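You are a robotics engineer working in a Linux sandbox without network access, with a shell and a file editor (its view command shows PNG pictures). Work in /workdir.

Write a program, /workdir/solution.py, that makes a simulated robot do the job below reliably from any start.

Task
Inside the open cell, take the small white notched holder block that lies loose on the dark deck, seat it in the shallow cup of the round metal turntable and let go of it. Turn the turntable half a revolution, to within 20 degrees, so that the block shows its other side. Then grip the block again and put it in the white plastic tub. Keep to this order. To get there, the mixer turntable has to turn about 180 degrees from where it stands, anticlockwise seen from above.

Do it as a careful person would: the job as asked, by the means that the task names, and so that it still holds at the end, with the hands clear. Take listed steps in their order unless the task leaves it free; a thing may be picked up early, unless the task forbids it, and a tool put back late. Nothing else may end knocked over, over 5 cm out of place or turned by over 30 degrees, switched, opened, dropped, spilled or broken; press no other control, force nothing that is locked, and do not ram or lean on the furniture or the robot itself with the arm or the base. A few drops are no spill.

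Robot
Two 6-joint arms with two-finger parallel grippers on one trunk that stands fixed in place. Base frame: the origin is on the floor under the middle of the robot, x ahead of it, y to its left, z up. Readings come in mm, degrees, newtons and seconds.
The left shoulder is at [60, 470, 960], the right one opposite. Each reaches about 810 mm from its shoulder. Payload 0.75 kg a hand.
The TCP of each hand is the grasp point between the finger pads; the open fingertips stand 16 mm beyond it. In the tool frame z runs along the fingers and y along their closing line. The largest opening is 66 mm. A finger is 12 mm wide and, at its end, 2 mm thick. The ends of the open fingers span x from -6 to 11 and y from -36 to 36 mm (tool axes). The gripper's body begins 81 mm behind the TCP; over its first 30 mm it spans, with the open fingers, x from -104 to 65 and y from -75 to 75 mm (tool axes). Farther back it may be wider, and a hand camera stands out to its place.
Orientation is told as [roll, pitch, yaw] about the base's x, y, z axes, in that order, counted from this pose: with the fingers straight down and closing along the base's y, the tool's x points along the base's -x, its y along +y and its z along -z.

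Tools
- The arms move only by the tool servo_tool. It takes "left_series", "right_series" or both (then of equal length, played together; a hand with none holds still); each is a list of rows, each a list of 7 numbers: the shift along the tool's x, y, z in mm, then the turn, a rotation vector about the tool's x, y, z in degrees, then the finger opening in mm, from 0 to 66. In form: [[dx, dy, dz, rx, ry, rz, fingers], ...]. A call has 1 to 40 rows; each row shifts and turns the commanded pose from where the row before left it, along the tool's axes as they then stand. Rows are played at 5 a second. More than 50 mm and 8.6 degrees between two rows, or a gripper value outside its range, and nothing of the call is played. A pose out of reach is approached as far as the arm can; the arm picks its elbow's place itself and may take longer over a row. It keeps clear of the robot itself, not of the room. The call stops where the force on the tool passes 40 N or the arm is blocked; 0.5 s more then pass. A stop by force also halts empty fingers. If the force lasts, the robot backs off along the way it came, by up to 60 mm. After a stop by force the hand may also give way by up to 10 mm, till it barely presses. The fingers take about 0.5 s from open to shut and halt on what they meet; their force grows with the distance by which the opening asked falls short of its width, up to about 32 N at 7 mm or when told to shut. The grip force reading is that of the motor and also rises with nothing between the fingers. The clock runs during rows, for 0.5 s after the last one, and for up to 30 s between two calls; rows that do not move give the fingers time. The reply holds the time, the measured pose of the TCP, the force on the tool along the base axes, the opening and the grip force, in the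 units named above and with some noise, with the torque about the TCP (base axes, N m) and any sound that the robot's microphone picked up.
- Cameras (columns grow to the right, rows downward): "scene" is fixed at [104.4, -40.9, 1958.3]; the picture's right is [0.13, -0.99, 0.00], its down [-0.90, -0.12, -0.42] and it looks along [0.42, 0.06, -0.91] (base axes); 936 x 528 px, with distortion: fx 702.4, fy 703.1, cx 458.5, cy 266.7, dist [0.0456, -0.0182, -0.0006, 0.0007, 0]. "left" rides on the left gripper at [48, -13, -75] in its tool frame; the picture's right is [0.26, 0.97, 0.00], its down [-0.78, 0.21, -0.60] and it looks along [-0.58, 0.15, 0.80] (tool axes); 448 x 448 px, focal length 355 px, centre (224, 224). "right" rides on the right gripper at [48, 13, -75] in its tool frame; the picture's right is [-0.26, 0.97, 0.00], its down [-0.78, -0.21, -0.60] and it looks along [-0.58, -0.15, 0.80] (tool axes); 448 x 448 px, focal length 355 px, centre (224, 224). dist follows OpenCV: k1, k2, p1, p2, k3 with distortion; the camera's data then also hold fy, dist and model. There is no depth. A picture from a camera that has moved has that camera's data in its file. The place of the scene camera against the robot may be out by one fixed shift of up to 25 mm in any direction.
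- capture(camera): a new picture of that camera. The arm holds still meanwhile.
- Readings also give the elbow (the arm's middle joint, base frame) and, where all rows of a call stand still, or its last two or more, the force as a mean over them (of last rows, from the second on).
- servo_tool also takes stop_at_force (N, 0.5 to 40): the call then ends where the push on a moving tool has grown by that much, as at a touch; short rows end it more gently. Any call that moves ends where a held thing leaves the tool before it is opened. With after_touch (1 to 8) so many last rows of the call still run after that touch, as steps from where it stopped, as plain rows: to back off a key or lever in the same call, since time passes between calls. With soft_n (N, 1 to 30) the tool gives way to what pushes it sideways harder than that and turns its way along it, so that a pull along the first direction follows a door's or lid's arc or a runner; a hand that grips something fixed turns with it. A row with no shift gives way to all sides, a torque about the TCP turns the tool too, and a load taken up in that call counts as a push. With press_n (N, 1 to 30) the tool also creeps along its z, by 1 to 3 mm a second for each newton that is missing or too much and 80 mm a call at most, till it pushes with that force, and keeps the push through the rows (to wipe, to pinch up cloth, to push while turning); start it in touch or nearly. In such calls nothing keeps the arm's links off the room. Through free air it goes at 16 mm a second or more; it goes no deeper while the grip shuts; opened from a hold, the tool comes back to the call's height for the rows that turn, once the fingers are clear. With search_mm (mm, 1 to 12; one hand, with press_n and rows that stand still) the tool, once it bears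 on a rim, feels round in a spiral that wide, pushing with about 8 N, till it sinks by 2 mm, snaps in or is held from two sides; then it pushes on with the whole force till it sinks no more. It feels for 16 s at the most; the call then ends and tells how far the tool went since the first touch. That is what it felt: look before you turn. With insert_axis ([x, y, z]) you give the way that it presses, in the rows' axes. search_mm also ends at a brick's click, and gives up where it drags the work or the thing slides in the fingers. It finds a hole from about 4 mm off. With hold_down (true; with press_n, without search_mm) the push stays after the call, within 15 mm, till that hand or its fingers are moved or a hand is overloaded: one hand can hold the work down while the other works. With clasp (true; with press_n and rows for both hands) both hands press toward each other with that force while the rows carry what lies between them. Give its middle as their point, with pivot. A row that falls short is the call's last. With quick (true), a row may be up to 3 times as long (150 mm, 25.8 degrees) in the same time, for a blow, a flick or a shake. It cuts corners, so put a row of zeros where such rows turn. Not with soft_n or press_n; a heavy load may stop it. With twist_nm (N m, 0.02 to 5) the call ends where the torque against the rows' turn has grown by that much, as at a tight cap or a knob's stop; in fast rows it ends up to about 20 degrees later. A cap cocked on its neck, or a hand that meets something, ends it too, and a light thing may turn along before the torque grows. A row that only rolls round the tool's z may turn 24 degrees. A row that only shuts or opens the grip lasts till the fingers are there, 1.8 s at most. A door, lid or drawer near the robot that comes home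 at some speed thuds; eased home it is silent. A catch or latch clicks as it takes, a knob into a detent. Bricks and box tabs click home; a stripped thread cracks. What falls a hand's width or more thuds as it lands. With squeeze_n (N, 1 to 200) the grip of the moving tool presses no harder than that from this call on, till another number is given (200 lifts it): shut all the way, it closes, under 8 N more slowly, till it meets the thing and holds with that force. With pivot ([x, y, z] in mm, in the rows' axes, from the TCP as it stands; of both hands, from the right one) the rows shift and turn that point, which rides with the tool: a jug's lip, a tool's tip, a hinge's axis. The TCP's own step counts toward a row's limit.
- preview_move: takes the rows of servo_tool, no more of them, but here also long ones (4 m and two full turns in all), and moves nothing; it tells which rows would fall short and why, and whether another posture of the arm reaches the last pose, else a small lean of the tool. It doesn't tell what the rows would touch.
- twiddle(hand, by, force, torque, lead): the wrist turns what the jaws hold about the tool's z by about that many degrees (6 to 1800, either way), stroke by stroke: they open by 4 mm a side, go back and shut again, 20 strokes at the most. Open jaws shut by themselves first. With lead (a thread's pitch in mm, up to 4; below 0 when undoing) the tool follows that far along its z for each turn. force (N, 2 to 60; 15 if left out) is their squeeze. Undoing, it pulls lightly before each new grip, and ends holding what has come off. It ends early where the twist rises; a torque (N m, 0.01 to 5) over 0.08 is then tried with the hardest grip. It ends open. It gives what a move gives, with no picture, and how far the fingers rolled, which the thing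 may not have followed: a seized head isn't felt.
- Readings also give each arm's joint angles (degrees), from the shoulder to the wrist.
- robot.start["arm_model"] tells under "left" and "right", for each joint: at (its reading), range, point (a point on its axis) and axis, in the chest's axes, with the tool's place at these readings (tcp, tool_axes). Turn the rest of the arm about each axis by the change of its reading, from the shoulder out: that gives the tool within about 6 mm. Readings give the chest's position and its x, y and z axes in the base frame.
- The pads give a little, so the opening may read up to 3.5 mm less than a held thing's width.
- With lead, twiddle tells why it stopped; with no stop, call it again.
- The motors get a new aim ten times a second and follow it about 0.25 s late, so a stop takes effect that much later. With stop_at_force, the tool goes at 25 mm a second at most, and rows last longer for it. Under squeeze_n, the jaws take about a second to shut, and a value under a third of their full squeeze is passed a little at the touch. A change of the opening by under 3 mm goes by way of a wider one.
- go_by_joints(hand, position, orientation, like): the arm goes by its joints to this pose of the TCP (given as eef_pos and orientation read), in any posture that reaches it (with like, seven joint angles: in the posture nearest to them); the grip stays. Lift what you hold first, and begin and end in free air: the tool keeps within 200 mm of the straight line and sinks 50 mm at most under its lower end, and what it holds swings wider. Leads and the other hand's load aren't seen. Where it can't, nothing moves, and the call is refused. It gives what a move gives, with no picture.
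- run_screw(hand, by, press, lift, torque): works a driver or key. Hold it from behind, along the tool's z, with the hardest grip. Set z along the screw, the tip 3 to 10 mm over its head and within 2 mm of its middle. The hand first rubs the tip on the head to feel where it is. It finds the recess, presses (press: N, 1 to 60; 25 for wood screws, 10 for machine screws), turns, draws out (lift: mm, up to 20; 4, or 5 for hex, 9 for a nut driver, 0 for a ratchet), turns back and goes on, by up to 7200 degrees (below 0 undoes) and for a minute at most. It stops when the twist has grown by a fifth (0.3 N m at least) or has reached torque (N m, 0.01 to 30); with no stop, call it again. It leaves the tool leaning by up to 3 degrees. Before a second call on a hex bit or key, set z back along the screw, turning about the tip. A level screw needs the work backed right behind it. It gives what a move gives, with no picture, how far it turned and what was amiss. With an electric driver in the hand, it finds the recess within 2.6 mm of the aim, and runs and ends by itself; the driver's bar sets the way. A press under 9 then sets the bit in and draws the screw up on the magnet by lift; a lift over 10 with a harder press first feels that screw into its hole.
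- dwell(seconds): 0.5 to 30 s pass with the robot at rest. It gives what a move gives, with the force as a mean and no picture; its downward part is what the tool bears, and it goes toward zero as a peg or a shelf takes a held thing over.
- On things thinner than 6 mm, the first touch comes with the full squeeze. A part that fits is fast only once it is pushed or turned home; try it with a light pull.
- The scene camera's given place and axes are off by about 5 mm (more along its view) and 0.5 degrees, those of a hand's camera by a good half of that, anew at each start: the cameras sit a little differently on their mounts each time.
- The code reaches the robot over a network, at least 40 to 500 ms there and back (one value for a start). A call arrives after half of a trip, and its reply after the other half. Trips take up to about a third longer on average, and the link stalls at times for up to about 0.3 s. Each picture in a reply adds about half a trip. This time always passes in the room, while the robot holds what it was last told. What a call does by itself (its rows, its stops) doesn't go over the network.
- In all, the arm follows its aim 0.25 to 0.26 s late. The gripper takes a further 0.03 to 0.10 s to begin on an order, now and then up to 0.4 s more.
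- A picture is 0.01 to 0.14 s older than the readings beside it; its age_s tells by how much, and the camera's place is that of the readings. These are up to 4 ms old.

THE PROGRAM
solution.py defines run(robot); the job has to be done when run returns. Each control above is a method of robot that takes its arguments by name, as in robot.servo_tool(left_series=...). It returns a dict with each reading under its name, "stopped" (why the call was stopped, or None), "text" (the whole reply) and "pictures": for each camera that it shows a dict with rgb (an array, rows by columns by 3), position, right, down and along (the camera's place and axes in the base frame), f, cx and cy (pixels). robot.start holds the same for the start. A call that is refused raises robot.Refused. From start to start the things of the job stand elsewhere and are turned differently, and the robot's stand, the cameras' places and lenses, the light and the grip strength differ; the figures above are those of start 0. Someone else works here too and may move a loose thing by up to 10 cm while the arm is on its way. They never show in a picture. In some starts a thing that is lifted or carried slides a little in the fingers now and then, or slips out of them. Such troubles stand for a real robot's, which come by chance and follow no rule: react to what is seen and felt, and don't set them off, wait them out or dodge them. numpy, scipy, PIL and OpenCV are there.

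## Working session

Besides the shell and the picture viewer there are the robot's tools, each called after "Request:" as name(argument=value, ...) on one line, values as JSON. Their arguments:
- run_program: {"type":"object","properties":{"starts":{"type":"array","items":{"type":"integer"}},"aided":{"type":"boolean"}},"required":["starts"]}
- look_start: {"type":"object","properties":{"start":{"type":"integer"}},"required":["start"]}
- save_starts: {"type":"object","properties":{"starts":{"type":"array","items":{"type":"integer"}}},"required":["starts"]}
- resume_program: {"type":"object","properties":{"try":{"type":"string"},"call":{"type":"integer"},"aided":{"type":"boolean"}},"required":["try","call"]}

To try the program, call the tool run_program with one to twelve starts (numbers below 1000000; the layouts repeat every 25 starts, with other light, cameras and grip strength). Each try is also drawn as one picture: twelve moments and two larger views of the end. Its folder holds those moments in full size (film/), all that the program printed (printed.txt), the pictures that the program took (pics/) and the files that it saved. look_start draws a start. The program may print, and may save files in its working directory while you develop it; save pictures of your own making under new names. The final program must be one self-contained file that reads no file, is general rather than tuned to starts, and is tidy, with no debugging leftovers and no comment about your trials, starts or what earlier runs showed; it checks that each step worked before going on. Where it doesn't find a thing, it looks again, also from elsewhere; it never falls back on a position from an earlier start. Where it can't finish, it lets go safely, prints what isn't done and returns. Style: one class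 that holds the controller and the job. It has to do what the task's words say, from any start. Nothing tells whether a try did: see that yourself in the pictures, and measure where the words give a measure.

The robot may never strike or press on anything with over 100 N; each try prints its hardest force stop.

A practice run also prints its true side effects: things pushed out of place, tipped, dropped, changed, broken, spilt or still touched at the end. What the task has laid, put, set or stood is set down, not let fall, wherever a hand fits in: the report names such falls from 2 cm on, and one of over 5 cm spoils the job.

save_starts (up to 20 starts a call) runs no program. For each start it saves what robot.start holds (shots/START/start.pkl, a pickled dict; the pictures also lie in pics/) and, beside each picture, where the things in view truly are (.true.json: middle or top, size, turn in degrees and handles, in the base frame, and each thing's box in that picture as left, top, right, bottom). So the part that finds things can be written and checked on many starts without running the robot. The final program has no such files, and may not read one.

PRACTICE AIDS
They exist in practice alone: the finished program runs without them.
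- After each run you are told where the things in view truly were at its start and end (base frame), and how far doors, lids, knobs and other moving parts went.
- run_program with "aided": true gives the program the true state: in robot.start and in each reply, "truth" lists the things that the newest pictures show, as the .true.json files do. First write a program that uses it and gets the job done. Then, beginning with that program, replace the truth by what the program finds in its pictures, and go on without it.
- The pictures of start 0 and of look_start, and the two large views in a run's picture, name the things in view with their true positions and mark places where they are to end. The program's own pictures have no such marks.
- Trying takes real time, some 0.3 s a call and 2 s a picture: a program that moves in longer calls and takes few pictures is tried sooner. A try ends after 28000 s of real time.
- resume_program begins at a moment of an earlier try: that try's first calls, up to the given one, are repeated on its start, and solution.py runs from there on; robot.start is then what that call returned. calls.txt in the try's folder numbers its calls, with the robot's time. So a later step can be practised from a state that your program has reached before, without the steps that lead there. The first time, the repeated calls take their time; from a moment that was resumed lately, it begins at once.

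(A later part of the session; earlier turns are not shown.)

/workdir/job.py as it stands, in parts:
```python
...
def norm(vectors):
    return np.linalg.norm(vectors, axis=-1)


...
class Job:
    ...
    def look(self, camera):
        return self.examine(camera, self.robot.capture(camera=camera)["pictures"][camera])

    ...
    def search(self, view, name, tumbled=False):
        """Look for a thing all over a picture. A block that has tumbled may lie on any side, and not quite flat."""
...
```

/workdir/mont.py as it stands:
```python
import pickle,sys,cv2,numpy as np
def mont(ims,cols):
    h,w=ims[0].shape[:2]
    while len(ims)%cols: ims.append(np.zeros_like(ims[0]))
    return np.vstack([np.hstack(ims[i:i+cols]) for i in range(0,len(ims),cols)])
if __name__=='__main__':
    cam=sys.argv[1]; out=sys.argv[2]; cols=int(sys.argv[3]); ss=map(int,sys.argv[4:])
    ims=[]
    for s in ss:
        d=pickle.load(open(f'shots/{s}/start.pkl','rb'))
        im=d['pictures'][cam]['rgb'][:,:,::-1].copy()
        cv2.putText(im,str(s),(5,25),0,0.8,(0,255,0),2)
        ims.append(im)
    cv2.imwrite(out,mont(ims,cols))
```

```bash
cd /workdir; awk '/USE right/{f=1} f' runs/010_start13/log.txt | grep -v "grip" | cut -c1-200 | tail -105
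```

```text
  302 #111 USE right
  302 #111 PARK
  316 #112   drive l 22 q [ 15. -21.  91.  -0. 110.  -0.] dq [-0.  -0.6  0.5 -0.  -0.1 -0.4] d [-2.8  0.9  0.1] at [ 285.  410. 1165.] F [ -5.  -1. -12.] w 65.9
  316 #112 LOCATE tub
  320 #113   drive r 12 q [-71. -30.  99.  -1. 112. -71.] dq [ 0.2 -0.4  0.2 -0.3  0.4 -0.1] d [-1.1  2.6  0.3] at [ 117. -639. 1159.] F [ 0.  4. -4.] w 65.9
  328 #114   drive r 20 q [ 55. -46. 110.  -0. 116.   0.] dq [ 0.3 -0.1 -0.1 -0.1 -0.2  0.5] d [0.  0.4 0.7] at [ 115. -391. 1144.] F [ 0. -3.  4.] w 65.9
  336 #115   drive r 22 q [ 48.  28.  61. -61.  62. -99.] dq [ 0.1 -0.2  0.6  0.2 -0.2  0.6] d [-1.6  0.9 -2.5] at [ 572. -137. 1115.] F [7. 9. 4.] w 65.9
  336 #116   look right | fingers 0.95/0.9/14 tub 0.91/0.8/8 |  missed []
  336 #116 LOCATE block True
  340 #117   drive r 22 q [ 54.  23.  64. -22.  77. -99.] dq [-0.2  0.4 -0.2  0.5  0.2 -0.5] d [ 0.4  0.1 -2.8] at [ 426.  -88. 1050.] F [-1. -2. -3.] w 65.9
  340 #118   look right | block 1.00/1.0/3 fingers 0.85/0.9/0 | block@base [413.7 -28.8 915.6] yaw -5 tilt 0 missed []
  340 #118 PICK ('right', 'tub', 68)
  340 #118   plan_transfer ('right', 'tub', array([0., 0., 1.]), '') cost 61.7 [-38   8 -43 -22 -73  42  56  46   5  88  88   2 -51] 1s
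  343 #119   drive r 22 q [  65.   29.   63.  -25.   79. -108.] dq [ 0.3  0.1 -0.1  0.1  0.2 -0.2] d [-2.3  1.1 -0.2] at [ 357.  -24. 1000.] F [-3. -3. -3.] w 65.9
  343 #120   look right | block 0.92/1.0/8 | block@base [411.4 -30.6 915.5] yaw -5 tilt 0 missed []
  343 #120   plan_transfer ('right', 'tub', array([0., 0., 1.]), '') cost 59.0 [-38   8 -43 -22 -73  42  56  46   5  88  88   2 -51] 1s
  347 #121   drive r 7 q [  64.   31.   69.  -25.   72. -106.] dq [ 0.1  0.2  0.2  0.1 -0.   0.1] d [-1.1 -0.  -2.8] at [369. -28. 958.] F [ 2.  4. -0.] w 65.9
  347 #122   look right | block 0.91/0.9/4 | block@base [411.2 -31.3 915.4] yaw -5 tilt 0 missed []
  350 #123   drive r 7 q [  63.   33.   71.  -26.   67. -104.] dq [ 0.  -0.1  0.   0.1 -0.2  0.2] d [-0.6  0.8  0.6] at [380. -28. 930.] F [-5. -9. -4.] w 65.9
  350 #124   look right | block 0.90/0.9/4 | block@base [411.  -32.  915.3] yaw -5 tilt 0 missed []
  352 #126   look right | block 0.94/0.7/2 | block@right [21.1  0.3 28.5] yaw 1 tilt 154 missed []
  356 #127   drive r 7 q [  65.   28.   65.  -25.   78. -107.] dq [-0.1 -0.1  0.2  0.2 -0.4 -0.1] d [ 0.1  0.3 -0.4] at [357. -27. 999.] F [ 7. 13.  3.] w 34.0
  356 #127 PUT ('right', 'tub', 68)
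  356 #128   look right | block 0.85/0.7/1 | block@right [21.   0.4 28.4] yaw 1 tilt 154 missed []
  356 #128   plan_put ('right', 'tub', array([0., 0., 1.]), '') cost 53.5 [ 58  49   5  86  85  -1 -51] 0s
  360 #129   STOP stopped in row 15 (right hand): the held thing left the tool; the commanded pose is now the measured one
  360 #129 RECOVER the block has slipped out of the fingers
  363 #131 LOCATE block True
  366 #132   drive r 22 q [ 52.  25.  60. -30.  80. -79.] dq [-0.1 -1.3 -0.8 -0.1  0.4 -0.4] d [-0.3 -1.8 16.6] at [ 460. -109. 1064.] F [ 3.  4. -1.] w 65.6
  366 #133   look right | tub 0.90/0.2/2 |  missed ['block']
  366 #133   search block (True,) block 0.70/1.0/5 block@base [454.1  61.3 910.6] yaw 93 tilt 178 17s
  366 #133   plan_transfer ('right', 'tub', array([0., 0., 1.]), '') cost 247.2 [-68  47  62   5 -29  25  35  90 100  81  88 -93 -94] 6s
  366 #133   plan_transfer ('right', 'tub', array([0., 0., 1.]), 'lying') cost 60.5 [ 72  35 -36 -11 -13 -88  61  30   5 100  90   8 -58] 3s
  366 #133   plan_transfer ('right', 'base', array([ 0.,  0., -1.]), '') cost 18.5 [ -59   60   66    1   26   20 -100  -66  -25  -66   76  -71 -100] 6s
  366 #133 PICK ('right', 'base', 18)
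  366 #133   plan_transfer ('right', 'base', array([ 0.,  0., -1.]), '') cost 18.5 [ -59   60   66    1   26   20 -100  -66  -25  -66   76  -71 -100] 1s
  400 #134   drive r 22 q [ 42.  37.  56.  32.  63. -60.] dq [ 0.3 -0.2 -0.1 -0.5  0.   0.4] d [-1.2  0.9  1.4] at [454.   7. 994.] F [12. 10.  4.] w 65.6
  400 #135   look right | block 0.73/1.0/13 cup 0.88/0.3/5 | block@base [454.6  63.9 910.2] yaw 93 tilt 180 missed []
  400 #135   plan_transfer ('right', 'base', array([ 0.,  0., -1.]), '') cost 19.0 [ -59   60   66    1   26   20 -100  -66  -25  -66   76  -71 -100] 0s
  404 #136   drive r 7 q [ 43.  42.  54.  34.  61. -61.] dq [ 0.1 -0.4  0.5  0.  -0.1 -0.2] d [-2.2  0.1  1.2] at [454.  26. 955.] F [11.  9.  3.] w 65.6
  404 #137   look right | block 0.52/1.0/15 cup 0.80/0.3/20 | block@base [454.6  63.3 911.8] yaw 93 tilt 179 missed []
  407 #138   drive r 7 q [ 44.  46.  53.  34.  59. -62.] dq [ 0.1 -0.6  0.9 -0.2 -0.  -0.4] d [-3.2 -1.3 -0.2] at [453.  38. 923.] F [-11. -10.  -4.] w 65.6
  407 #139   look right | cup 0.76/0.3/2 |  missed ['block']
  407 #139 RECOVER the block is not where it was
  411 #140   drive r 7 q [ 41.  39.  52.  33.  66. -60.] dq [-0.  -0.5  0.  -0.1  0.1 -0. ] d [-0.  -0.8  4.9] at [458.   7. 998.] F [10.  8.  5.] w 65.6
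  411 #140 LOCATE block True
  416 #141   drive r 22 q [  50.   30.   60.   -8.   53. -132.] dq [-0.1  0.1  0.4 -0.   0.1 -0.1] d [ 0.1 -1.8 -3.7] at [ 479.  -10. 1035.] F [-1. -1. -3.] w 65.6
  416 #142   look right | cup 0.86/0.5/14 |  missed ['block']
  416 #142   search block (True,) block 0.90/1.0/1 block@base [456.1  53.3 917.9] yaw 93 tilt 89 11s
  416 #142   plan_transfer ('right', 'tub', array([0., 0., 1.]), '') cost 60.8 [-17  62  64   9 -48  44  59  39 -94  79  87   0 -38] 7s
  416 #142 PICK ('right', 'tub', 61)
  416 #142   plan_transfer ('right', 'tub', array([0., 0., 1.]), '') cost 60.5 [-16  62  63  13 -50  47  60  38 -94  75  86  -2 -36] 1s
  440 #143   drive r 22 q [ 40.  36.  56.  32.  66. -62.] dq [-0.1  0.2  0.  -0.1  0.1  0. ] d [ 0.5 -0.8 -3.1] at [ 459.  -14. 1000.] F [9. 8. 1.] w 65.6
  440 #144   look right | block 0.83/1.0/4 cup 0.87/0.3/10 | block@base [455.3  53.8 916.2] yaw 93 tilt 89 missed []
  440 #144   plan_transfer ('right', 'tub', array([0., 0., 1.]), '') cost 59.6 [-16  62  63  13 -50  47  60  38 -94  75  86  -2 -36] 1s
  444 #145   drive r 7 q [ 42.  39.  58.  33.  61. -62.] dq [-0.  -0.2  0.6  0.1 -0.2  0.1] d [-1.  -0.9 -1.8] at [456.   7. 961.] F [-10.  -7.  -7.] w 65.6
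  444 #146   look right | block 0.76/1.0/2 cup 0.77/0.3/4 | block@base [455.2  53.6 916. ] yaw 93 tilt 89 missed []
  447 #147   drive r 7 q [ 43.  44.  56.  33.  59. -62.] dq [ 0.   0.1 -0.2 -0.4  0.3  0.6] d [-0.  -0.5 -0.5] at [456.  24. 931.] F [10.  9.  1.] w 65.6
  447 #148   look right | block 0.64/1.0/3 cup 0.69/0.4/1 | block@base [454.9  53.5 916. ] yaw 93 tilt 89 missed []
  448 #150   look right | block 0.68/0.8/1 | block@right [-15.5   0.3  30.6] yaw 180 tilt 89 missed []
  453 #151   drive r 7 q [ 40.  35.  57.  32.  66. -62.] dq [ 0.1 -0.1  0.3 -0.4 -0.2  0. ] d [-0.8 -0.3 -1.1] at [ 457.  -13. 1000.] F [13. 11.  4.] w 31.1
  453 #151 PUT ('right', 'tub', 61)
  453 #152   look right | block 0.75/0.8/6 cup 0.62/0.3/0 | block@right [-15.1   0.4  30.3] yaw 180 tilt 89 missed []
  453 #152   plan_put ('right', 'tub', array([0., 0., 1.]), '') cost 54.2 [ 59  40 -94  75  86  -5 -38] 0s
  462 #153   drive r 16 q [  41.   38.   51.  -43.   45. -127.] dq [-0.   0.1  0.8  0.2  0.1  0.4] d [-1.  -1.  -8.2] at [ 630. -100. 1061.] F [ 4.  3. -0.] w 30.8
  462 #154   look right | block 0.71/0.8/22 tub 0.91/0.6/10 | block@right [-15.7   0.3  29.7] yaw 179 tilt 89 missed []
  462 #154   plan_put ('right', 'tub', array([0., 0., 1.]), '') cost 53.8 [ 59  40 -94  75  86  -5 -38] 0s
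  464 #155   drive r 16 q [  41.   38.   50.  -43.   45. -128.] dq [-0.2  0.1 -0.   0.3 -0.1 -0.5] d [ 1.  -0.9 -1.5] at [ 633. -100. 1068.] F [ 3.  2. -2.] w 30.8
  464 #156   look right | block 0.83/0.8/10 tub 0.89/0.5/9 | block@right [-10.1   1.3  40.5] yaw 174 tilt 88 missed []
  464 #156   plan_put ('right', 'tub', array([0., 0., 1.]), '') cost 68.3 [ 59  43 -93  66  87 -10 -31] 0s
  467 #157   drive r 16 q [  42.   38.   48.  -40.   51. -130.] dq [-0.1  0.3 -0.5  0.4  0.4 -0.1] d [ 0.5 -0.2 -0.8] at [ 619.  -99. 1072.] F [7. 6. 2.] w 30.8
  467 #158   look right | block 0.88/0.9/3 tub 0.87/0.6/3 | block@right [-18.3   1.9  51.4] yaw 174 tilt 88 missed []
  467 #158   plan_put ('right', 'tub', array([0., 0., 1.]), '') cost 46.9 [ 66  35 -93  58  81 -37 -38] 0s
  470 #159   drive r 16 q [  41.   38.   43.  -31.   55. -139.] dq [ 0.   0.2 -0.3  0.3  0.4 -0.1] d [-0.3  0.2 -1.6] at [ 617.  -98. 1086.] F [ 1.  1. -2.] w 30.8
  470 #160   look right | block 0.84/0.9/2 tub 0.82/0.6/1 | block@right [-18.3   2.   51.2] yaw 174 tilt 88 missed []
  470 #160   plan_put ('right', 'tub', array([0., 0., 1.]), '') cost 42.0 [ 67  32 -92  57  81 -40 -34] 0s
  475 #161   drive r 7 q [  40.   41.   48.  -35.   46. -133.] dq [ 0.1 -1.6 -0.1 -0.8 -0.5 -0.4] d [-0.8  0.2 21.4] at [ 635.  -94. 1043.] F [7. 7. 8.] w 31.1
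  475 #162   look right | block 0.72/1.0/1 tub 0.88/0.4/3 | block@right [-18.4   2.   51.2] yaw 174 tilt 88 missed []
  475 #162 RECOVER the tub has moved
  478 #163   drive r 7 q [  41.   38.   42.  -31.   56. -137.] dq [-0.1 -0.2  0.3  0.3  0.2  0.4] d [-0.8 -1.  -1.1] at [ 616.  -99. 1087.] F [6. 5. 1.] w 31.1
  478 #163 LOCATE tub
  482 #164   drive r 16 q [  47.   29.   58.  -45.   47. -169.] dq [-0.   0.3 -0.5  0.7  0.5 -0.5] d [ 0.1  0.6 -2.1] at [ 572.  -70. 1112.] F [ 2.  5. -2.] w 30.8
  482 #165   look right | block 0.68/0.8/3 tub 0.62/0.4/1 | block@right [-9.3  1.8 41.5] yaw 171 tilt 88 missed []
  482 #165 PUT ('right', 'tub', 61)
  482 #166   look right | block 0.71/0.8/1 tub 0.61/0.4/0 | block@right [-9.3  1.7 41.4] yaw 171 tilt 87 missed []
  482 #166   plan_put ('right', 'tub', array([0., 0., 1.]), '') cost 66.7 [ 62  34 -91  59  83 -12 -30] 0s
  485 #167   STOP stopped in row 5 (right hand): the held thing left the tool; the commanded pose is now the measured one
  485 #167 RECOVER the block has slipped out of the fingers
  488 #169 LOCATE block True
  491 #170   drive r 22 q [  49.   31.   59.  -41.   47. -167.] dq [ 0.1 -0.1 -0.3 -0.4 -0.2 -0.3] d [0.3 1.1 4.6] at [ 555.  -47. 1074.] F [ 4.  4. -4.] w 65.6
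  491 #171   look right | tub 0.86/0.7/8 |  missed ['block']
  491 #171   search block (True,) block 0.71/1.0/0 block@tub [28.9 25.5 32.4] yaw -76 tilt 97 12s
  491 #171 PARK
  491 #171 RECOVER no free way for the arm
  491 #171 RECOVER no free way for the arm
  491 #171 RECOVER no free way for the arm
```

View /workdir/runs/010_start13/film.png

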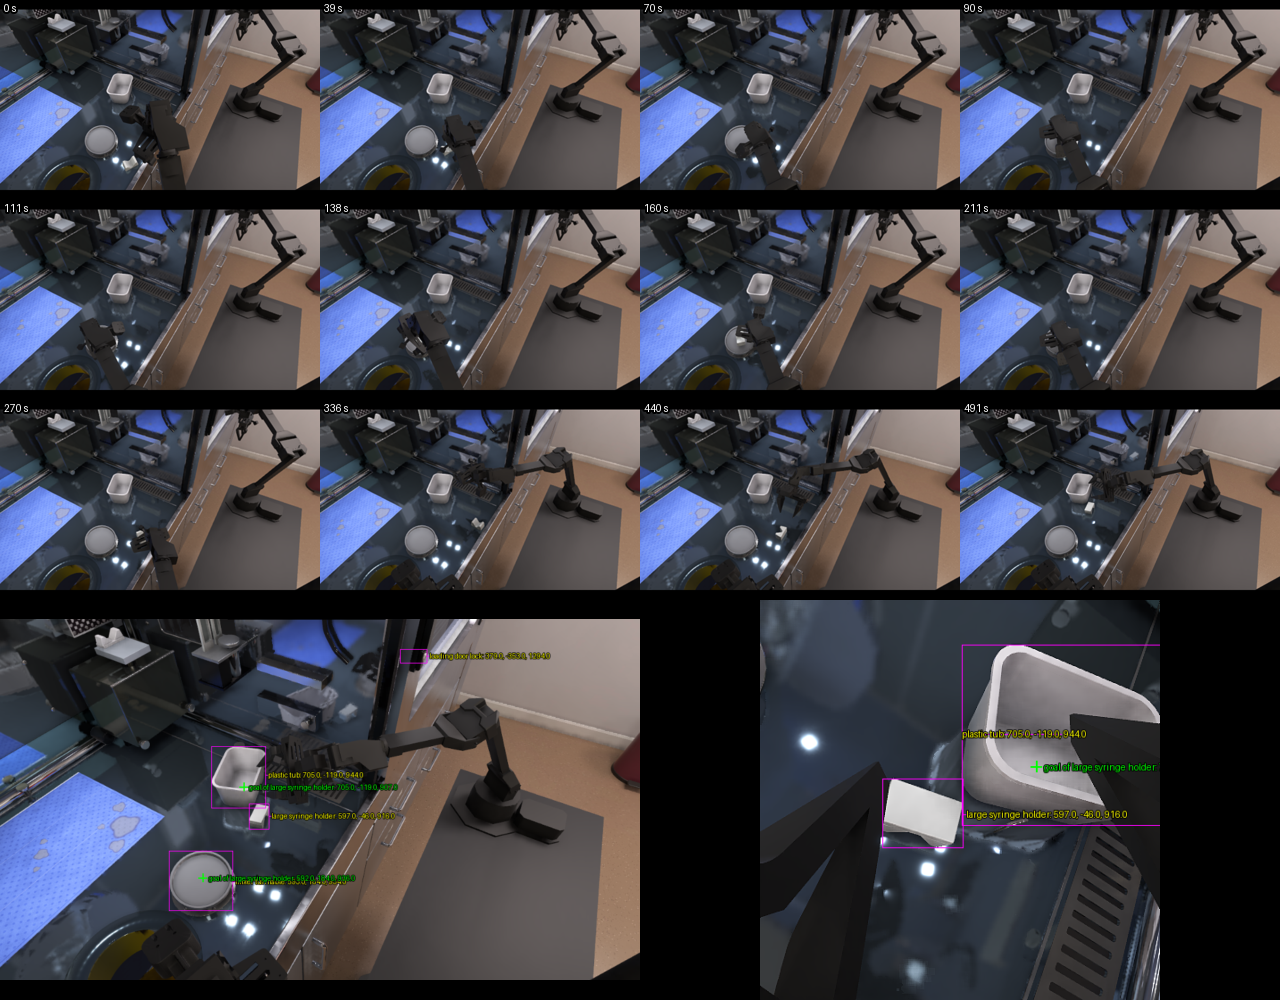

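```bash
cd /workdir && python3 rp.py 010_start13 v/a.png 133 135 137 142 148 150 152 154 156 158 162 165
```

```text
(no output)
```

View /workdir/v/a.png

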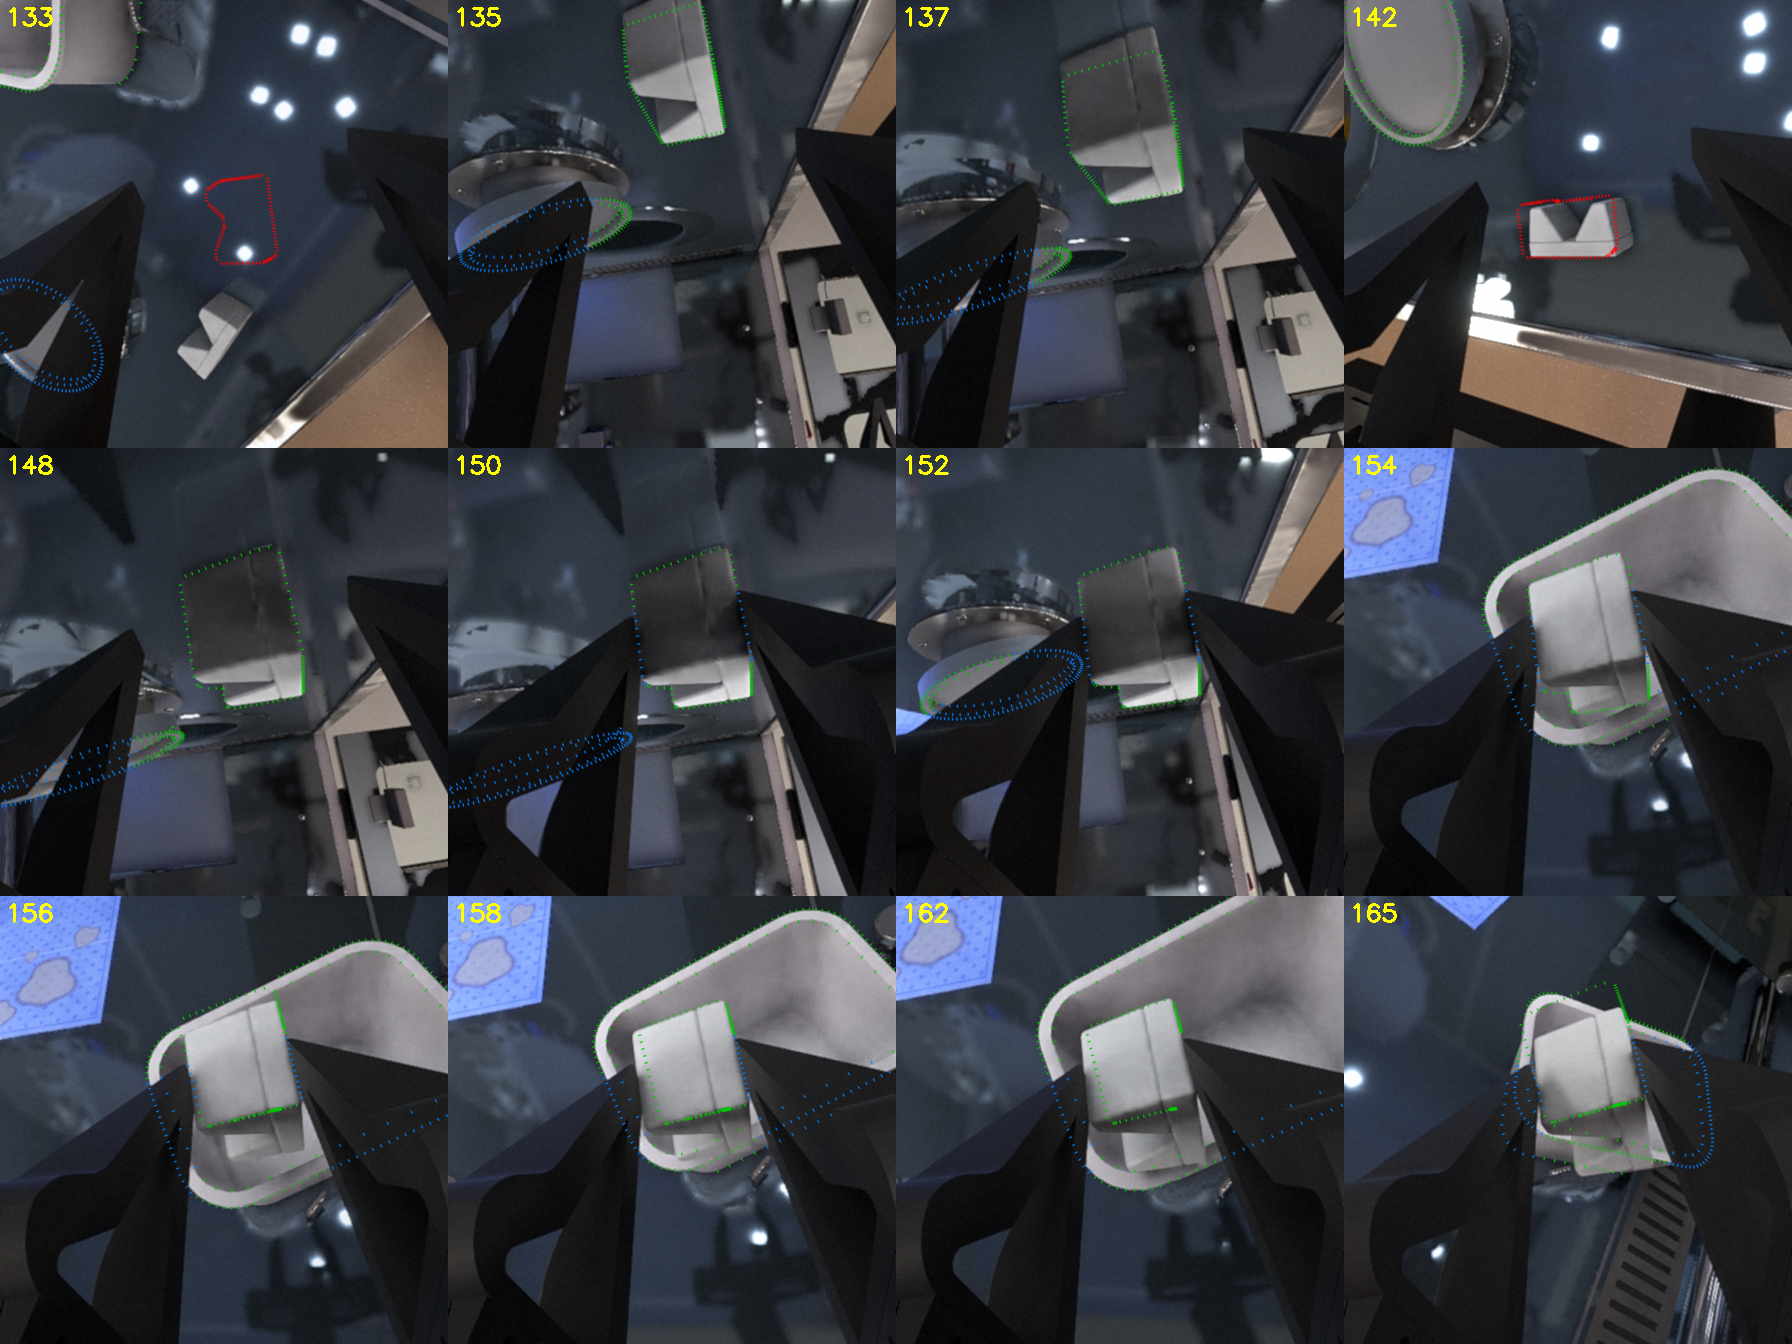

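```bash
cd /workdir && python3 - <<'E'
import re,glob,numpy as np
for f in sorted(glob.glob('runs/0{08,09,10}*/log.txt'.replace('{08,09,10}','[01][089]'))):
    prev=None; out=[]
    for l in open(f):
        m=re.search(r'#(\d+).*look.*block (\S+).*block@(left|right) \[([^\]]*)\] yaw (\S+) tilt (\d+)',l)
        if m:
            p=np.array(m[4].split(),float); t=int(m[6])
            if prev is not None and (np.linalg.norm(p-prev[0])>1.5 or abs(t-prev[1])>2): out.append(f'#{m[1]} {m[2]} d={np.round(p-prev[0])} t{t-prev[1]}')
            prev=p,t
        elif 'grip 45' in l: prev=None
        elif 'left the tool' in l: out.append('SLIP'+l.split()[1]); prev=None
    if out: print(f.split('/')[1],out)
E
awk '/DELIVER cup/{f=1} /DELIVER tub/{f=0} f' runs/010_start21/log.txt | grep -v "plan_" | cut -c1-190 | tail -92 | head -70
```

```text
008_start23 ['#20 0.86/0.6/0 d=[-1. -0.  3.] t-7']
009_start4 ['#18 0.83/0.4/0 d=[-0.  0.  3.] t-7', 'SLIP#71', 'SLIP#99']
009_start6 ['#75 0.88/0.5/0 d=[ 0. -0.  1.] t-4']
009_start9 ['#76 0.73/0.7/1 d=[ 2. -0.  8.] t-1', '#78 0.89/0.6/0 d=[-4. -0. -2.] t-14']
010_start13 ['#26 0.97/0.5/0 d=[-1. -0.  4.] t9', 'SLIP#129', '#156 0.83/0.8/10 d=[ 6.  1. 11.] t-1', '#158 0.88/0.9/3 d=[-8.  1. 11.] t0', '#165 0.68/0.8/3 d=[  9.  -0. -10.] t0', 'SLIP#167']
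010_start15 ['SLIP#72', '#95 0.87/0.8/4 d=[-0.  0.  3.] t0']
010_start21 ['#18 0.71/0.7/6 d=[-3.  0. -8.] t-37', '#26 0.70/0.8/1 d=[-4.  0. -5.] t-21', '#30 0.79/0.7/29 d=[10. -2.  9.] t-1', '#33 0.75/0.7/1 d=[ 6. -0.  4.] t-9']
010_start22 ['#83 0.85/0.6/0 d=[ 4. -0.  3.] t2']
   37 #9   drive l 7 q [34. 25. 76.  0. 80. 28.] dq [-0.1  0.3 -0.   0.2 -0.2 -0.1] d [ 0.7 -0.2 -2.6] at [453. 206. 955.] F [12. -8.  3.] w 66.0
   37 #10   look left | block 0.92/0.6/5 cup 0.85/0.6/1 | block@base [428.8 207.  915.1] yaw -5 tilt 0 missed []
   40 #11   drive l 7 q [34. 26. 79.  0. 75. 28.] dq [-0.1  0.4 -0.6 -0.   0.3 -0.1] d [ 1.5 -0.2 -0.8] at [453. 205. 925.] F [ 2. -2. -1.] w 66.0
   40 #12   look left | block 0.87/0.7/4 cup 0.91/0.3/5 | block@base [427.4 205.3 914.9] yaw -6 tilt 0 missed []
   42 #13   grip 0 34.1 29.5
   42 #14   look left | block 0.95/0.5/0 cup 0.83/0.1/0 | block@left [24.1 -0.  11. ] yaw -180 tilt 179 missed []
   46 #15   drive l 7 q [34. 24. 70.  0. 87. 29.] dq [-0.1  0.4 -0.  -0.   0.1  0.1] d [ 0.5  0.6 -3.5] at [452. 206. 992.] F [ 2. -2. -2.] w 34.1
   46 #15 PUT ('left', 'cup', 2)
   46 #16   look left | block 0.85/0.5/1 cup 0.75/0.5/0 | block@left [24.2 -0.  11. ] yaw 180 tilt 179 missed []
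   52 #17   drive l 16 q [32. 30. 60. -6. 78. 95.] dq [ 0.  -0.2  0.2  0.1 -0.4  0.1] d [ 0.2 -0.7  0.9] at [ 531.  201. 1000.] F [ 2. -2.  0.] w 34.1
   52 #18   look left | block 0.71/0.7/6 cup 0.78/0.3/0 | block@left [21.4  0.4  3.5] yaw -177 tilt 142 missed []
   57 #19   drive l 16 q [ 43.  16.  94. -52.  41.  75.] dq [-0.1  0.1  0.2 -0.2 -0.1  0.4] d [ 0.4  1.4 -2.1] at [ 526.  182. 1001.] F [ 2. -2. -2.] w 34.1
   57 #20   look left | block 0.62/0.7/1 cup 0.93/0.3/1 | block@left [21.4  0.4  3.5] yaw -177 tilt 142 missed []
   60 #21   drive l 7 q [ 42.  19.  93. -55.  38.  78.] dq [-0.1 -1.  -0.4  0.   0.  -0.3] d [ 1.6  0.1 12.5] at [539. 179. 989.] F [-4.  1.  3.] w 34.1
   60 #22   look left | block 0.66/0.6/17 cup 0.60/0.3/27 | block@left [21.   0.4  3.2] yaw -177 tilt 143 missed []
   63 #23   drive l 7 q [ 42.  19.  93. -54.  39.  78.] dq [-0.2 -1.  -0.4  0.   0.1 -0.3] d [ 1.8  0.6 12.1] at [539. 180. 988.] F [-6.  6.  4.] w 34.1
   63 #24   look left | block 0.64/0.6/19 cup 0.57/0.3/9 | block@left [20.8  0.4  2.9] yaw -177 tilt 143 missed []
   66 #25   drive l 7 q [ 42.  19.  93. -54.  39.  77.] dq [-0.2 -0.4 -0.3  0.3  0.2 -0.4] d [1.3 1.  5.9] at [538. 181. 982.] F [-6.  7.  0.] w 34.1
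   66 #26   look left | block 0.70/0.8/1 cup 0.59/0.2/6 | block@left [16.8  0.9 -2.3] yaw -176 tilt 122 missed []
   71 #27   drive l 7 q [  46.   21.  105. -101.   44.  124.] dq [ 0.1 -0.5  0.  -0.4  0.5  0.6] d [0.2 0.6 6.2] at [532. 180. 979.] F [-4.  6.  5.] w 34.1
   71 #28   look left | cup 0.59/0.3/7 |  missed ['block']
   74 #29   drive l 7 q [  45.   21.  105. -100.   43.  123.] dq [-0.1  0.1 -0.6 -0.1  0.2 -0.2] d [ 2.7 -0.2  3.5] at [535. 180. 976.] F [ 10. -10.   4.] w 34.1
   74 #30   look left | block 0.79/0.7/29 cup 0.73/0.3/8 | block@left [26.5 -1.5  6.4] yaw -171 tilt 121 missed []
   74 #30 RECOVER the hand does not settle at the cup
   77 #31   drive l 7 q [ 47.  17. 107. -96.  44. 118.] dq [ 0.2  0.1  0.4  0.2 -0.1  0.1] d [-2.6 -0.6 -4.8] at [515. 180. 993.] F [0. 0. 1.] w 34.1
   77 #31 LOCATE cup
   86 #32   drive l 16 q [ 43.   8.  89. -22.  41. 166.] dq [ 0.2 -0.1  0.6  0.1  0.1 -0. ] d [-2.7  0.3 -3.6] at [ 486.  146. 1070.] F [-6.  6. -4.] w 34.1
   86 #33   look left | block 0.75/0.7/1 cup 0.71/0.4/0 | block@left [32.2 -1.7 10.3] yaw -169 tilt 112 missed []
   86 #33 PUT ('left', 'cup', 2)
   86 #34   look left | block 0.80/0.7/0 cup 0.69/0.4/0 | block@left [32.2 -1.8 10.5] yaw -169 tilt 112 missed []
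   95 #35   drive l 16 q [  50.   17.  111. -108.   53.  134.] dq [ 0.1  1.2 -0.   0.5 -0.1 -0.2] d [ -0.   -1.2 -11.5] at [ 502.  184. 1005.] F [ 3. -3. -4.] w 34.1
   95 #36   look left |  |  missed ['block']
   97 #37   drive l 16 q [  50.   16.  111. -108.   53.  134.] dq [-0.   0.3 -0.   0.2 -0.   0.2] d [ 0.2  0.1 -3. ] at [ 503.  185. 1013.] F [ 5. -5.  0.] w 34.1
   97 #38   look left |  |  missed ['block']
  101 #39   drive l 7 q [  48.   21.  110. -112.   53.  138.] dq [-0.   0.1  0.3 -0.2 -0.6 -0.2] d [-0.9 -0.7 -3.8] at [517. 184. 987.] F [-0.  0. -1.] w 34.1
  101 #40   look left | cup 0.75/0.2/1 |  missed ['block']
  103 #41   drive l 7 q [  48.   21.  110. -112.   53.  138.] dq [-0.   0.1  0.1  0.1 -0.2  0.3] d [-0.1  0.  -2. ] at [518. 185. 989.] F [ 0. -0. -0.] w 34.1
  103 #42   look left | cup 0.81/0.1/8 |  missed ['block']
  106 #43   drive l 4 q [  47.   23.  109. -114.   54.  139.] dq [ 0.2 -0.1 -0.4 -0.5  0.5 -0.3] d [ 0.3 -2.6  5.1] at [526. 182. 985.] F [ 4. -3.  4.] w 34.1
  109 #44   grip 45 45.0 0.1
  112 #45   drive l 7 q [  49.   16.  112. -109.   54.  134.] dq [-0.1 -0.1  0.3 -0.5  0.2  0.5] d [0.1 1.5 0.6] at [ 503.  187. 1017.] F [ 0. -1. -0.] w 45.0
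  113 #46   grip 66 66.0 0.1
  113 #46   grip 66 66.0 0.1
  113 #46 LOCATE block True
  119 #47   drive l 22 q [ 45.   6.  91. -29.  40. 169.] dq [ 0.  -0.5  0.3  0.1 -0.  -0.2] d [-1.8  0.8  2.1] at [ 474.  141. 1084.] F [-4.  3. -2.] w 66.0
  119 #48   look left | block 0.97/1.0/13 cup 0.79/1.0/1 tub 1.00/0.3/3 | block@cup [-8.6  3.5 16.1] yaw 5 tilt 0 missed []
  119 #48 USE left
  119 #48 STROKE 90.0
  122 #49   grip 20 20.3 0.0
  129 #50   drive l 22 q [25. 25. 68.  1. 70. -2.] dq [ 0.   0.6 -0.3  0.   0.3 -0.3] d [ 0.1 -0.7 -4.1] at [549. 241. 997.] F [-6.  2. -5.] w 20.3
  129 #51   look left | cup 1.00/0.2/1 |  missed ['block']
  132 #52   drive l 7 q [24. 27. 71.  1. 65. -2.] dq [ 0.   0.2  0.  -0.   0.3 -0.1] d [-1.   0.2 -2. ] at [555. 241. 970.] F [ 0.  0. -2.] w 20.3
  132 #53   look left | block 0.71/0.2/6 cup 1.00/0.1/8 | block@cup [-8.9  3.  17.2] yaw 5 tilt 0 missed []
  135 #54   drive l 7 q [24. 28. 72.  1. 63. -2.] dq [ 0.1  0.1  0.3 -0.1  0.1 -0.1] d [-1.6  0.3 -3.3] at [558. 241. 954.] F [ 7. -4.  1.] w 20.3
  135 #55   look left | block 1.00/0.2/1 cup 1.00/0.2/2 | block@cup [-9.   2.9 17.4] yaw 5 tilt 0 missed []
  137 #56   drive l 7 q [24. 28. 71.  2. 63. -2.] dq [-0.  -0.  -0.2  0.   0.2 -0. ] d [ 0.3 -0.1  1.2] at [559. 240. 958.] F [16. -7.  4.] w 20.3
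  137 #57   look left | block 1.00/0.2/0 cup 0.95/0.1/1 | block@cup [-9.   2.8 17.4] yaw 5 tilt 0 missed []
  139 #58   grip 0 6.2 29.5
  148 #60   drive l 6 q [ 37.  18.  91. -15.  56. 110.] dq [-0.5 -0.1 -0.2 -0.2 -0.   0.4] d [3.6 3.5 1.8] at [475. 214. 940.] F [ 1.  5. -0.] w 5.7
  150 #61   grip 20 20.8 0.1
  153 #62   drive l 7 q [ 37.  14.  88. -14.  63. 109.] dq [-0.   0.2 -0.3  0.1  0.  -0.2] d [ 1.  -0.6 -0.2] at [466. 215. 983.] F [ 8. -6.  3.] w 20.8
  154 #63   grip 66 65.8 0.1
  154 #63 LOCATE block
  158 #64   drive l 22 q [ 40.  11.  79.  -2.  53. 122.] dq [ 0.1  0.4 -0.4 -0.1  0.1  0.1] d [ 1.  -1.5 -0.8] at [ 473.  128. 1081.] F [10. -8.  6.] w 65.8
  158 #65   look left | block 0.97/1.0/1 cup 0.80/1.0/0 tub 0.98/0.4/1 | block@cup [-3.7 -8.2 17.2] yaw 90 tilt 0 missed []
  158 #65 USE left
  158 #65 STROKE 94.73255900475843
  160 #66   grip 20 19.8 0.0
  167 #67   drive l 22 q [ 25.  28.  63.   2.  73. -11.] dq [ 0.   0.3  0.   0.   0.1 -0.1] d [-0.4 -0.2 -2.9] at [ 559.  235. 1000.] F [ 2. -1. -1.] w 19.8
  167 #68   look left | block 0.74/0.4/11 | block@cup [-3.7 -8.2 17. ] yaw 90 tilt 0 missed ['cup']
```

```bash
cd /workdir && python3 rp.py 010_start21 v/a.png 16 18 20 22 26 30 33 36 && python3 rp.py 010_start13 v/b.png 24 26 && python3 rp.py 010_start15 v/c.png 93 95 && python3 rp.py 010_start22 v/d.png 81 83 && python3 - <<'E'
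import cv2,numpy as np
from mont import mont
t=lambda f:[cv2.imread(f)[r:r+448,c:c+448] for r in range(0,cv2.imread(f).shape[0],448) for c in range(0,cv2.imread(f).shape[1],448)]
cv2.imwrite('v/a.png',mont(t('v/a.png')+t('v/b.png')+t('v/d.png'),4))
E
```

```text
(no output)
```

View /workdir/v/a.png

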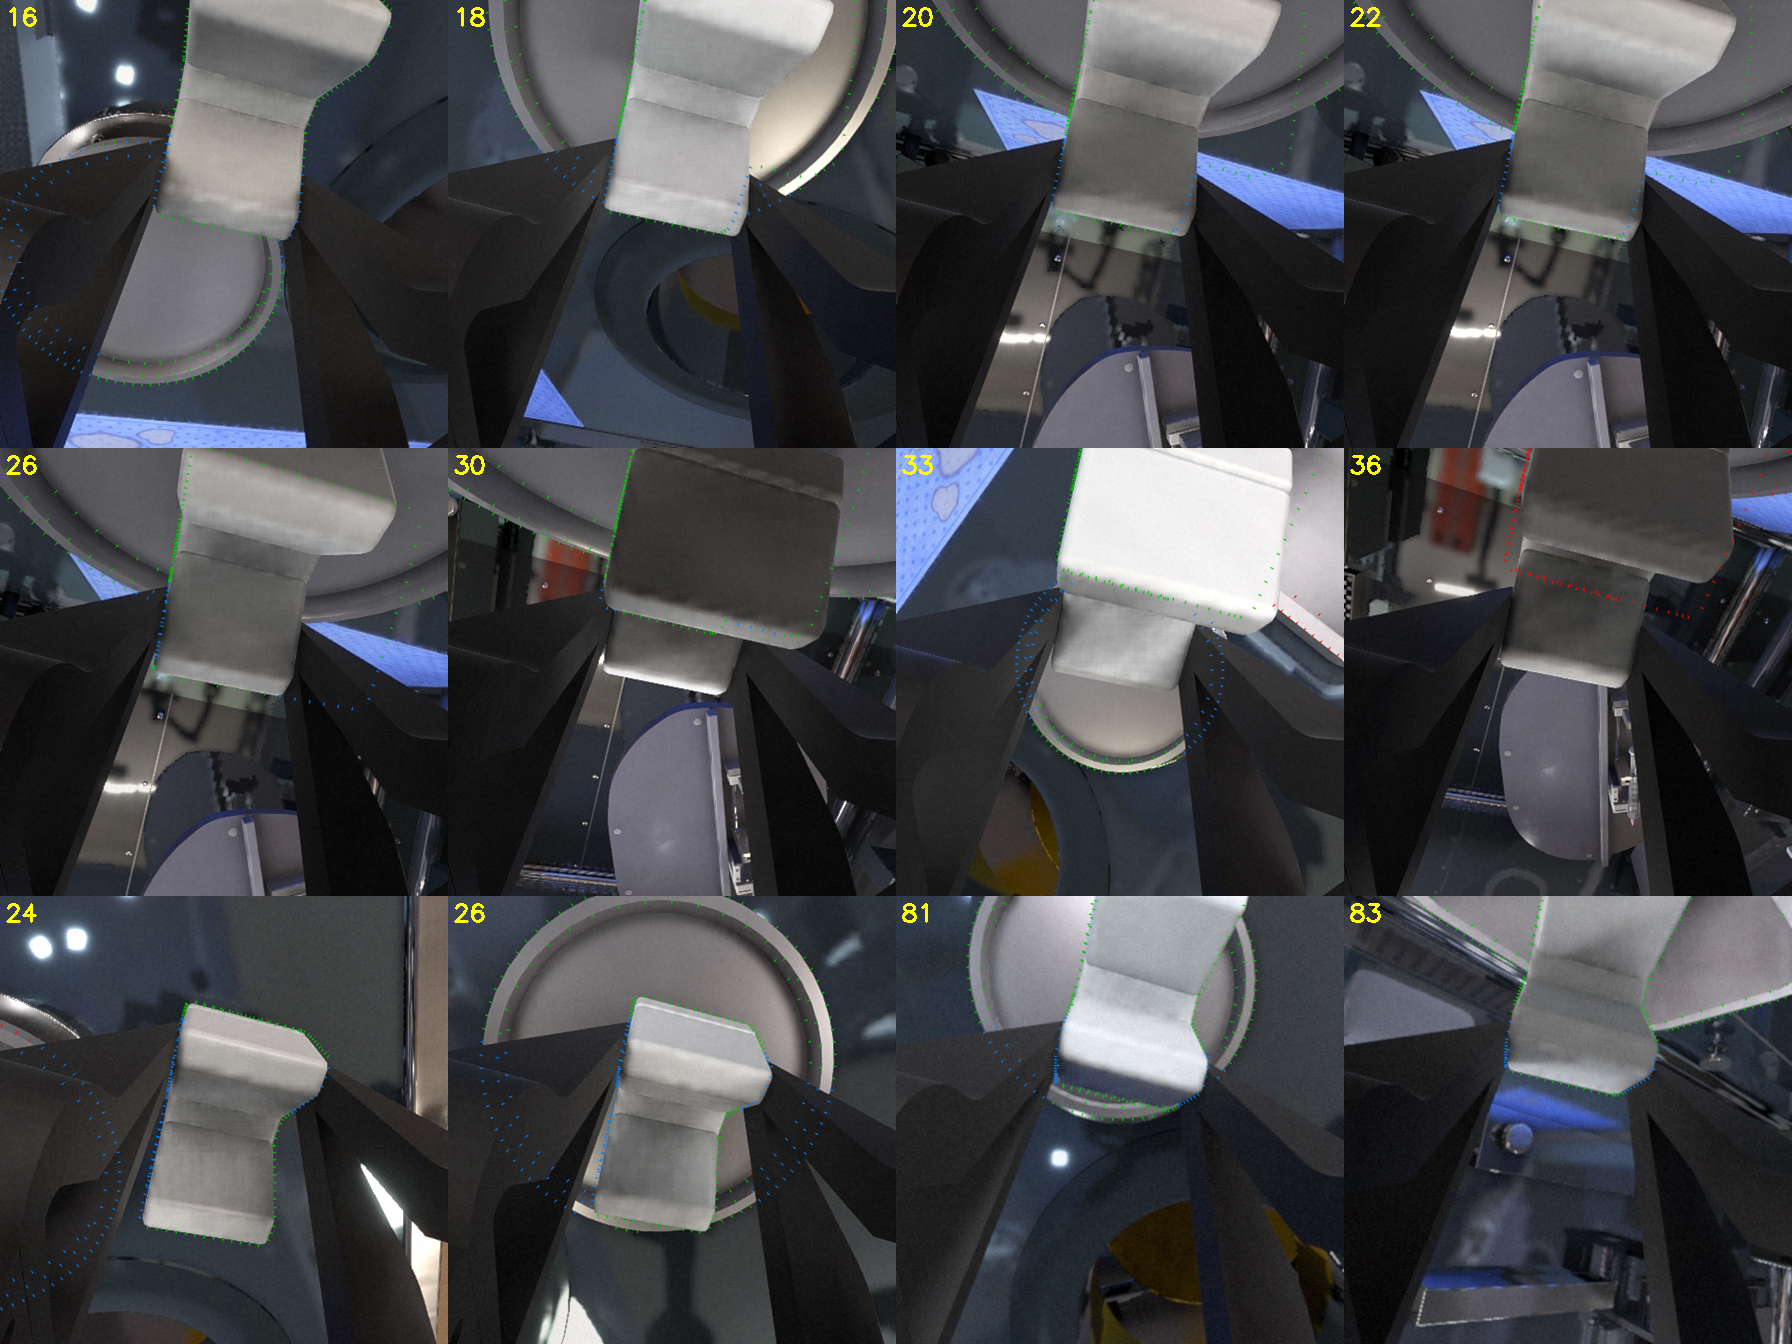

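```bash
cd /workdir && for s in 11 15 16 18 19 20 21 22 24; do echo "== $s"; tail -7 runs/010_start$s/log.txt | grep "look\|search" | cut -c1-170; done; for s in 21 22; do grep -B6 "RECOVER the cup" runs/010_start$s/log.txt | grep look | cut -c1-150; done;  grep -B3 -A4 "RECOVER" runs/010_start11/log.txt runs/010_start15/log.txt | grep "look\|search\|RECOVER" | cut -c16-190
```

```text
== 11
  401 #118   search block (True,) NONE 8s
  417 #120   look scene | block 0.89/1.0/12 cup 0.95/1.0/1 tub 0.97/1.0/0 | block@tub [-17.7   3.3  32.6] yaw 132 tilt 100 missed []
== 15
  383 #102   look left | block 0.88/0.5/9 tub 1.00/0.6/2 | block@tub [ 4.1 19.  32. ] yaw -38 tilt 100 missed []
== 16
  219 #76   look left | block 0.99/1.0/13 cup 0.95/0.3/0 tub 0.87/0.6/5 | block@tub [-10.5   7.5  18.2] yaw 91 tilt 0 missed []
== 18
  372 #109   look right | block 0.92/0.6/5 cup 0.81/1.0/0 tub 1.00/0.4/4 | block@tub [23.6 -2.5 18.7] yaw 99 tilt 0 missed []
== 19
  231 #79   search block (True,) NONE 12s
  249 #81   look scene | block 0.74/1.0/22 cup 0.95/1.0/0 tub 0.95/1.0/0 | block@tub [18.1  8.6 32.6] yaw 32 tilt 99 missed []
== 20
  357 #117   look right | block 0.87/0.9/5 tub 0.90/0.4/3 | block@tub [21.9 -6.1 18.8] yaw 92 tilt 0 missed []
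== 21
  281 #109   look left | block 0.94/1.0/8 cup 0.85/0.9/1 tub 0.98/0.5/8 | block@tub [ 7.  -7.9 18.3] yaw -99 tilt 0 missed []
== 22
  284 #92   look scene | cup 0.95/0.6/0 tub 0.94/1.0/0 |  missed ['block']
  284 #92   search block (True,) block 0.98/1.0/2 block@tub [-15.7   6.   32. ] yaw 111 tilt 95 18s
== 24
  234 #79   search block (True,) NONE 10s
  251 #81   look scene | block 0.91/1.0/29 cup 0.94/1.0/0 tub 0.99/1.0/0 | block@tub [-13.3   4.3  32.5] yaw 88 tilt 100 missed []
  167 #68   look left | block 0.74/0.4/11 | block@cup [-3.7 -8.2 17. ] yaw 90 tilt 0 missed ['cup']
  118 #38   look left | block 0.83/0.6/23 | block@cup [-1.6 -0.1 16.6] yaw -119 tilt 0 missed ['cup']
1/log.txt-   49 #9   look left |  |  missed ['block']
1/log.txt:   49 #9 RECOVER the block is not where it was
1/log.txt-   52 #11   look left |  |  missed ['block']
1/log.txt-   74 #13   look left | cup 0.76/0.8/0 tub 0.77/0.2/2 |  missed ['block']
1/log.txt:   74 #13 RECOVER the block is not where it was
1/log.txt-   79 #15   look left |  |  missed ['block']
5/log.txt-  193 #59   look left | cup 0.70/0.6/0 |  missed ['block']
5/log.txt:  193 #59 RECOVER the block is not where it was
5/log.txt-  196 #61   look left | block 0.77/1.0/11 cup 0.87/1.0/3 | block@cup [-0.  -0.1 16.8] yaw -115 tilt 1 missed []
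5/log.txt-  234 #71   look left | block 0.86/0.6/8 cup 0.80/0.7/3 | block@left [19.5  0.1 27.3] yaw -0 tilt 141 missed []
5/log.txt:  239 #72 RECOVER the block has slipped out of the fingers
5/log.txt-  280 #78   look left |  |  missed ['block']
5/log.txt:  280 #78 RECOVER the block is not where it was
5/log.txt-  286 #80   look left | cup 0.96/0.2/0 |  missed ['block']
```

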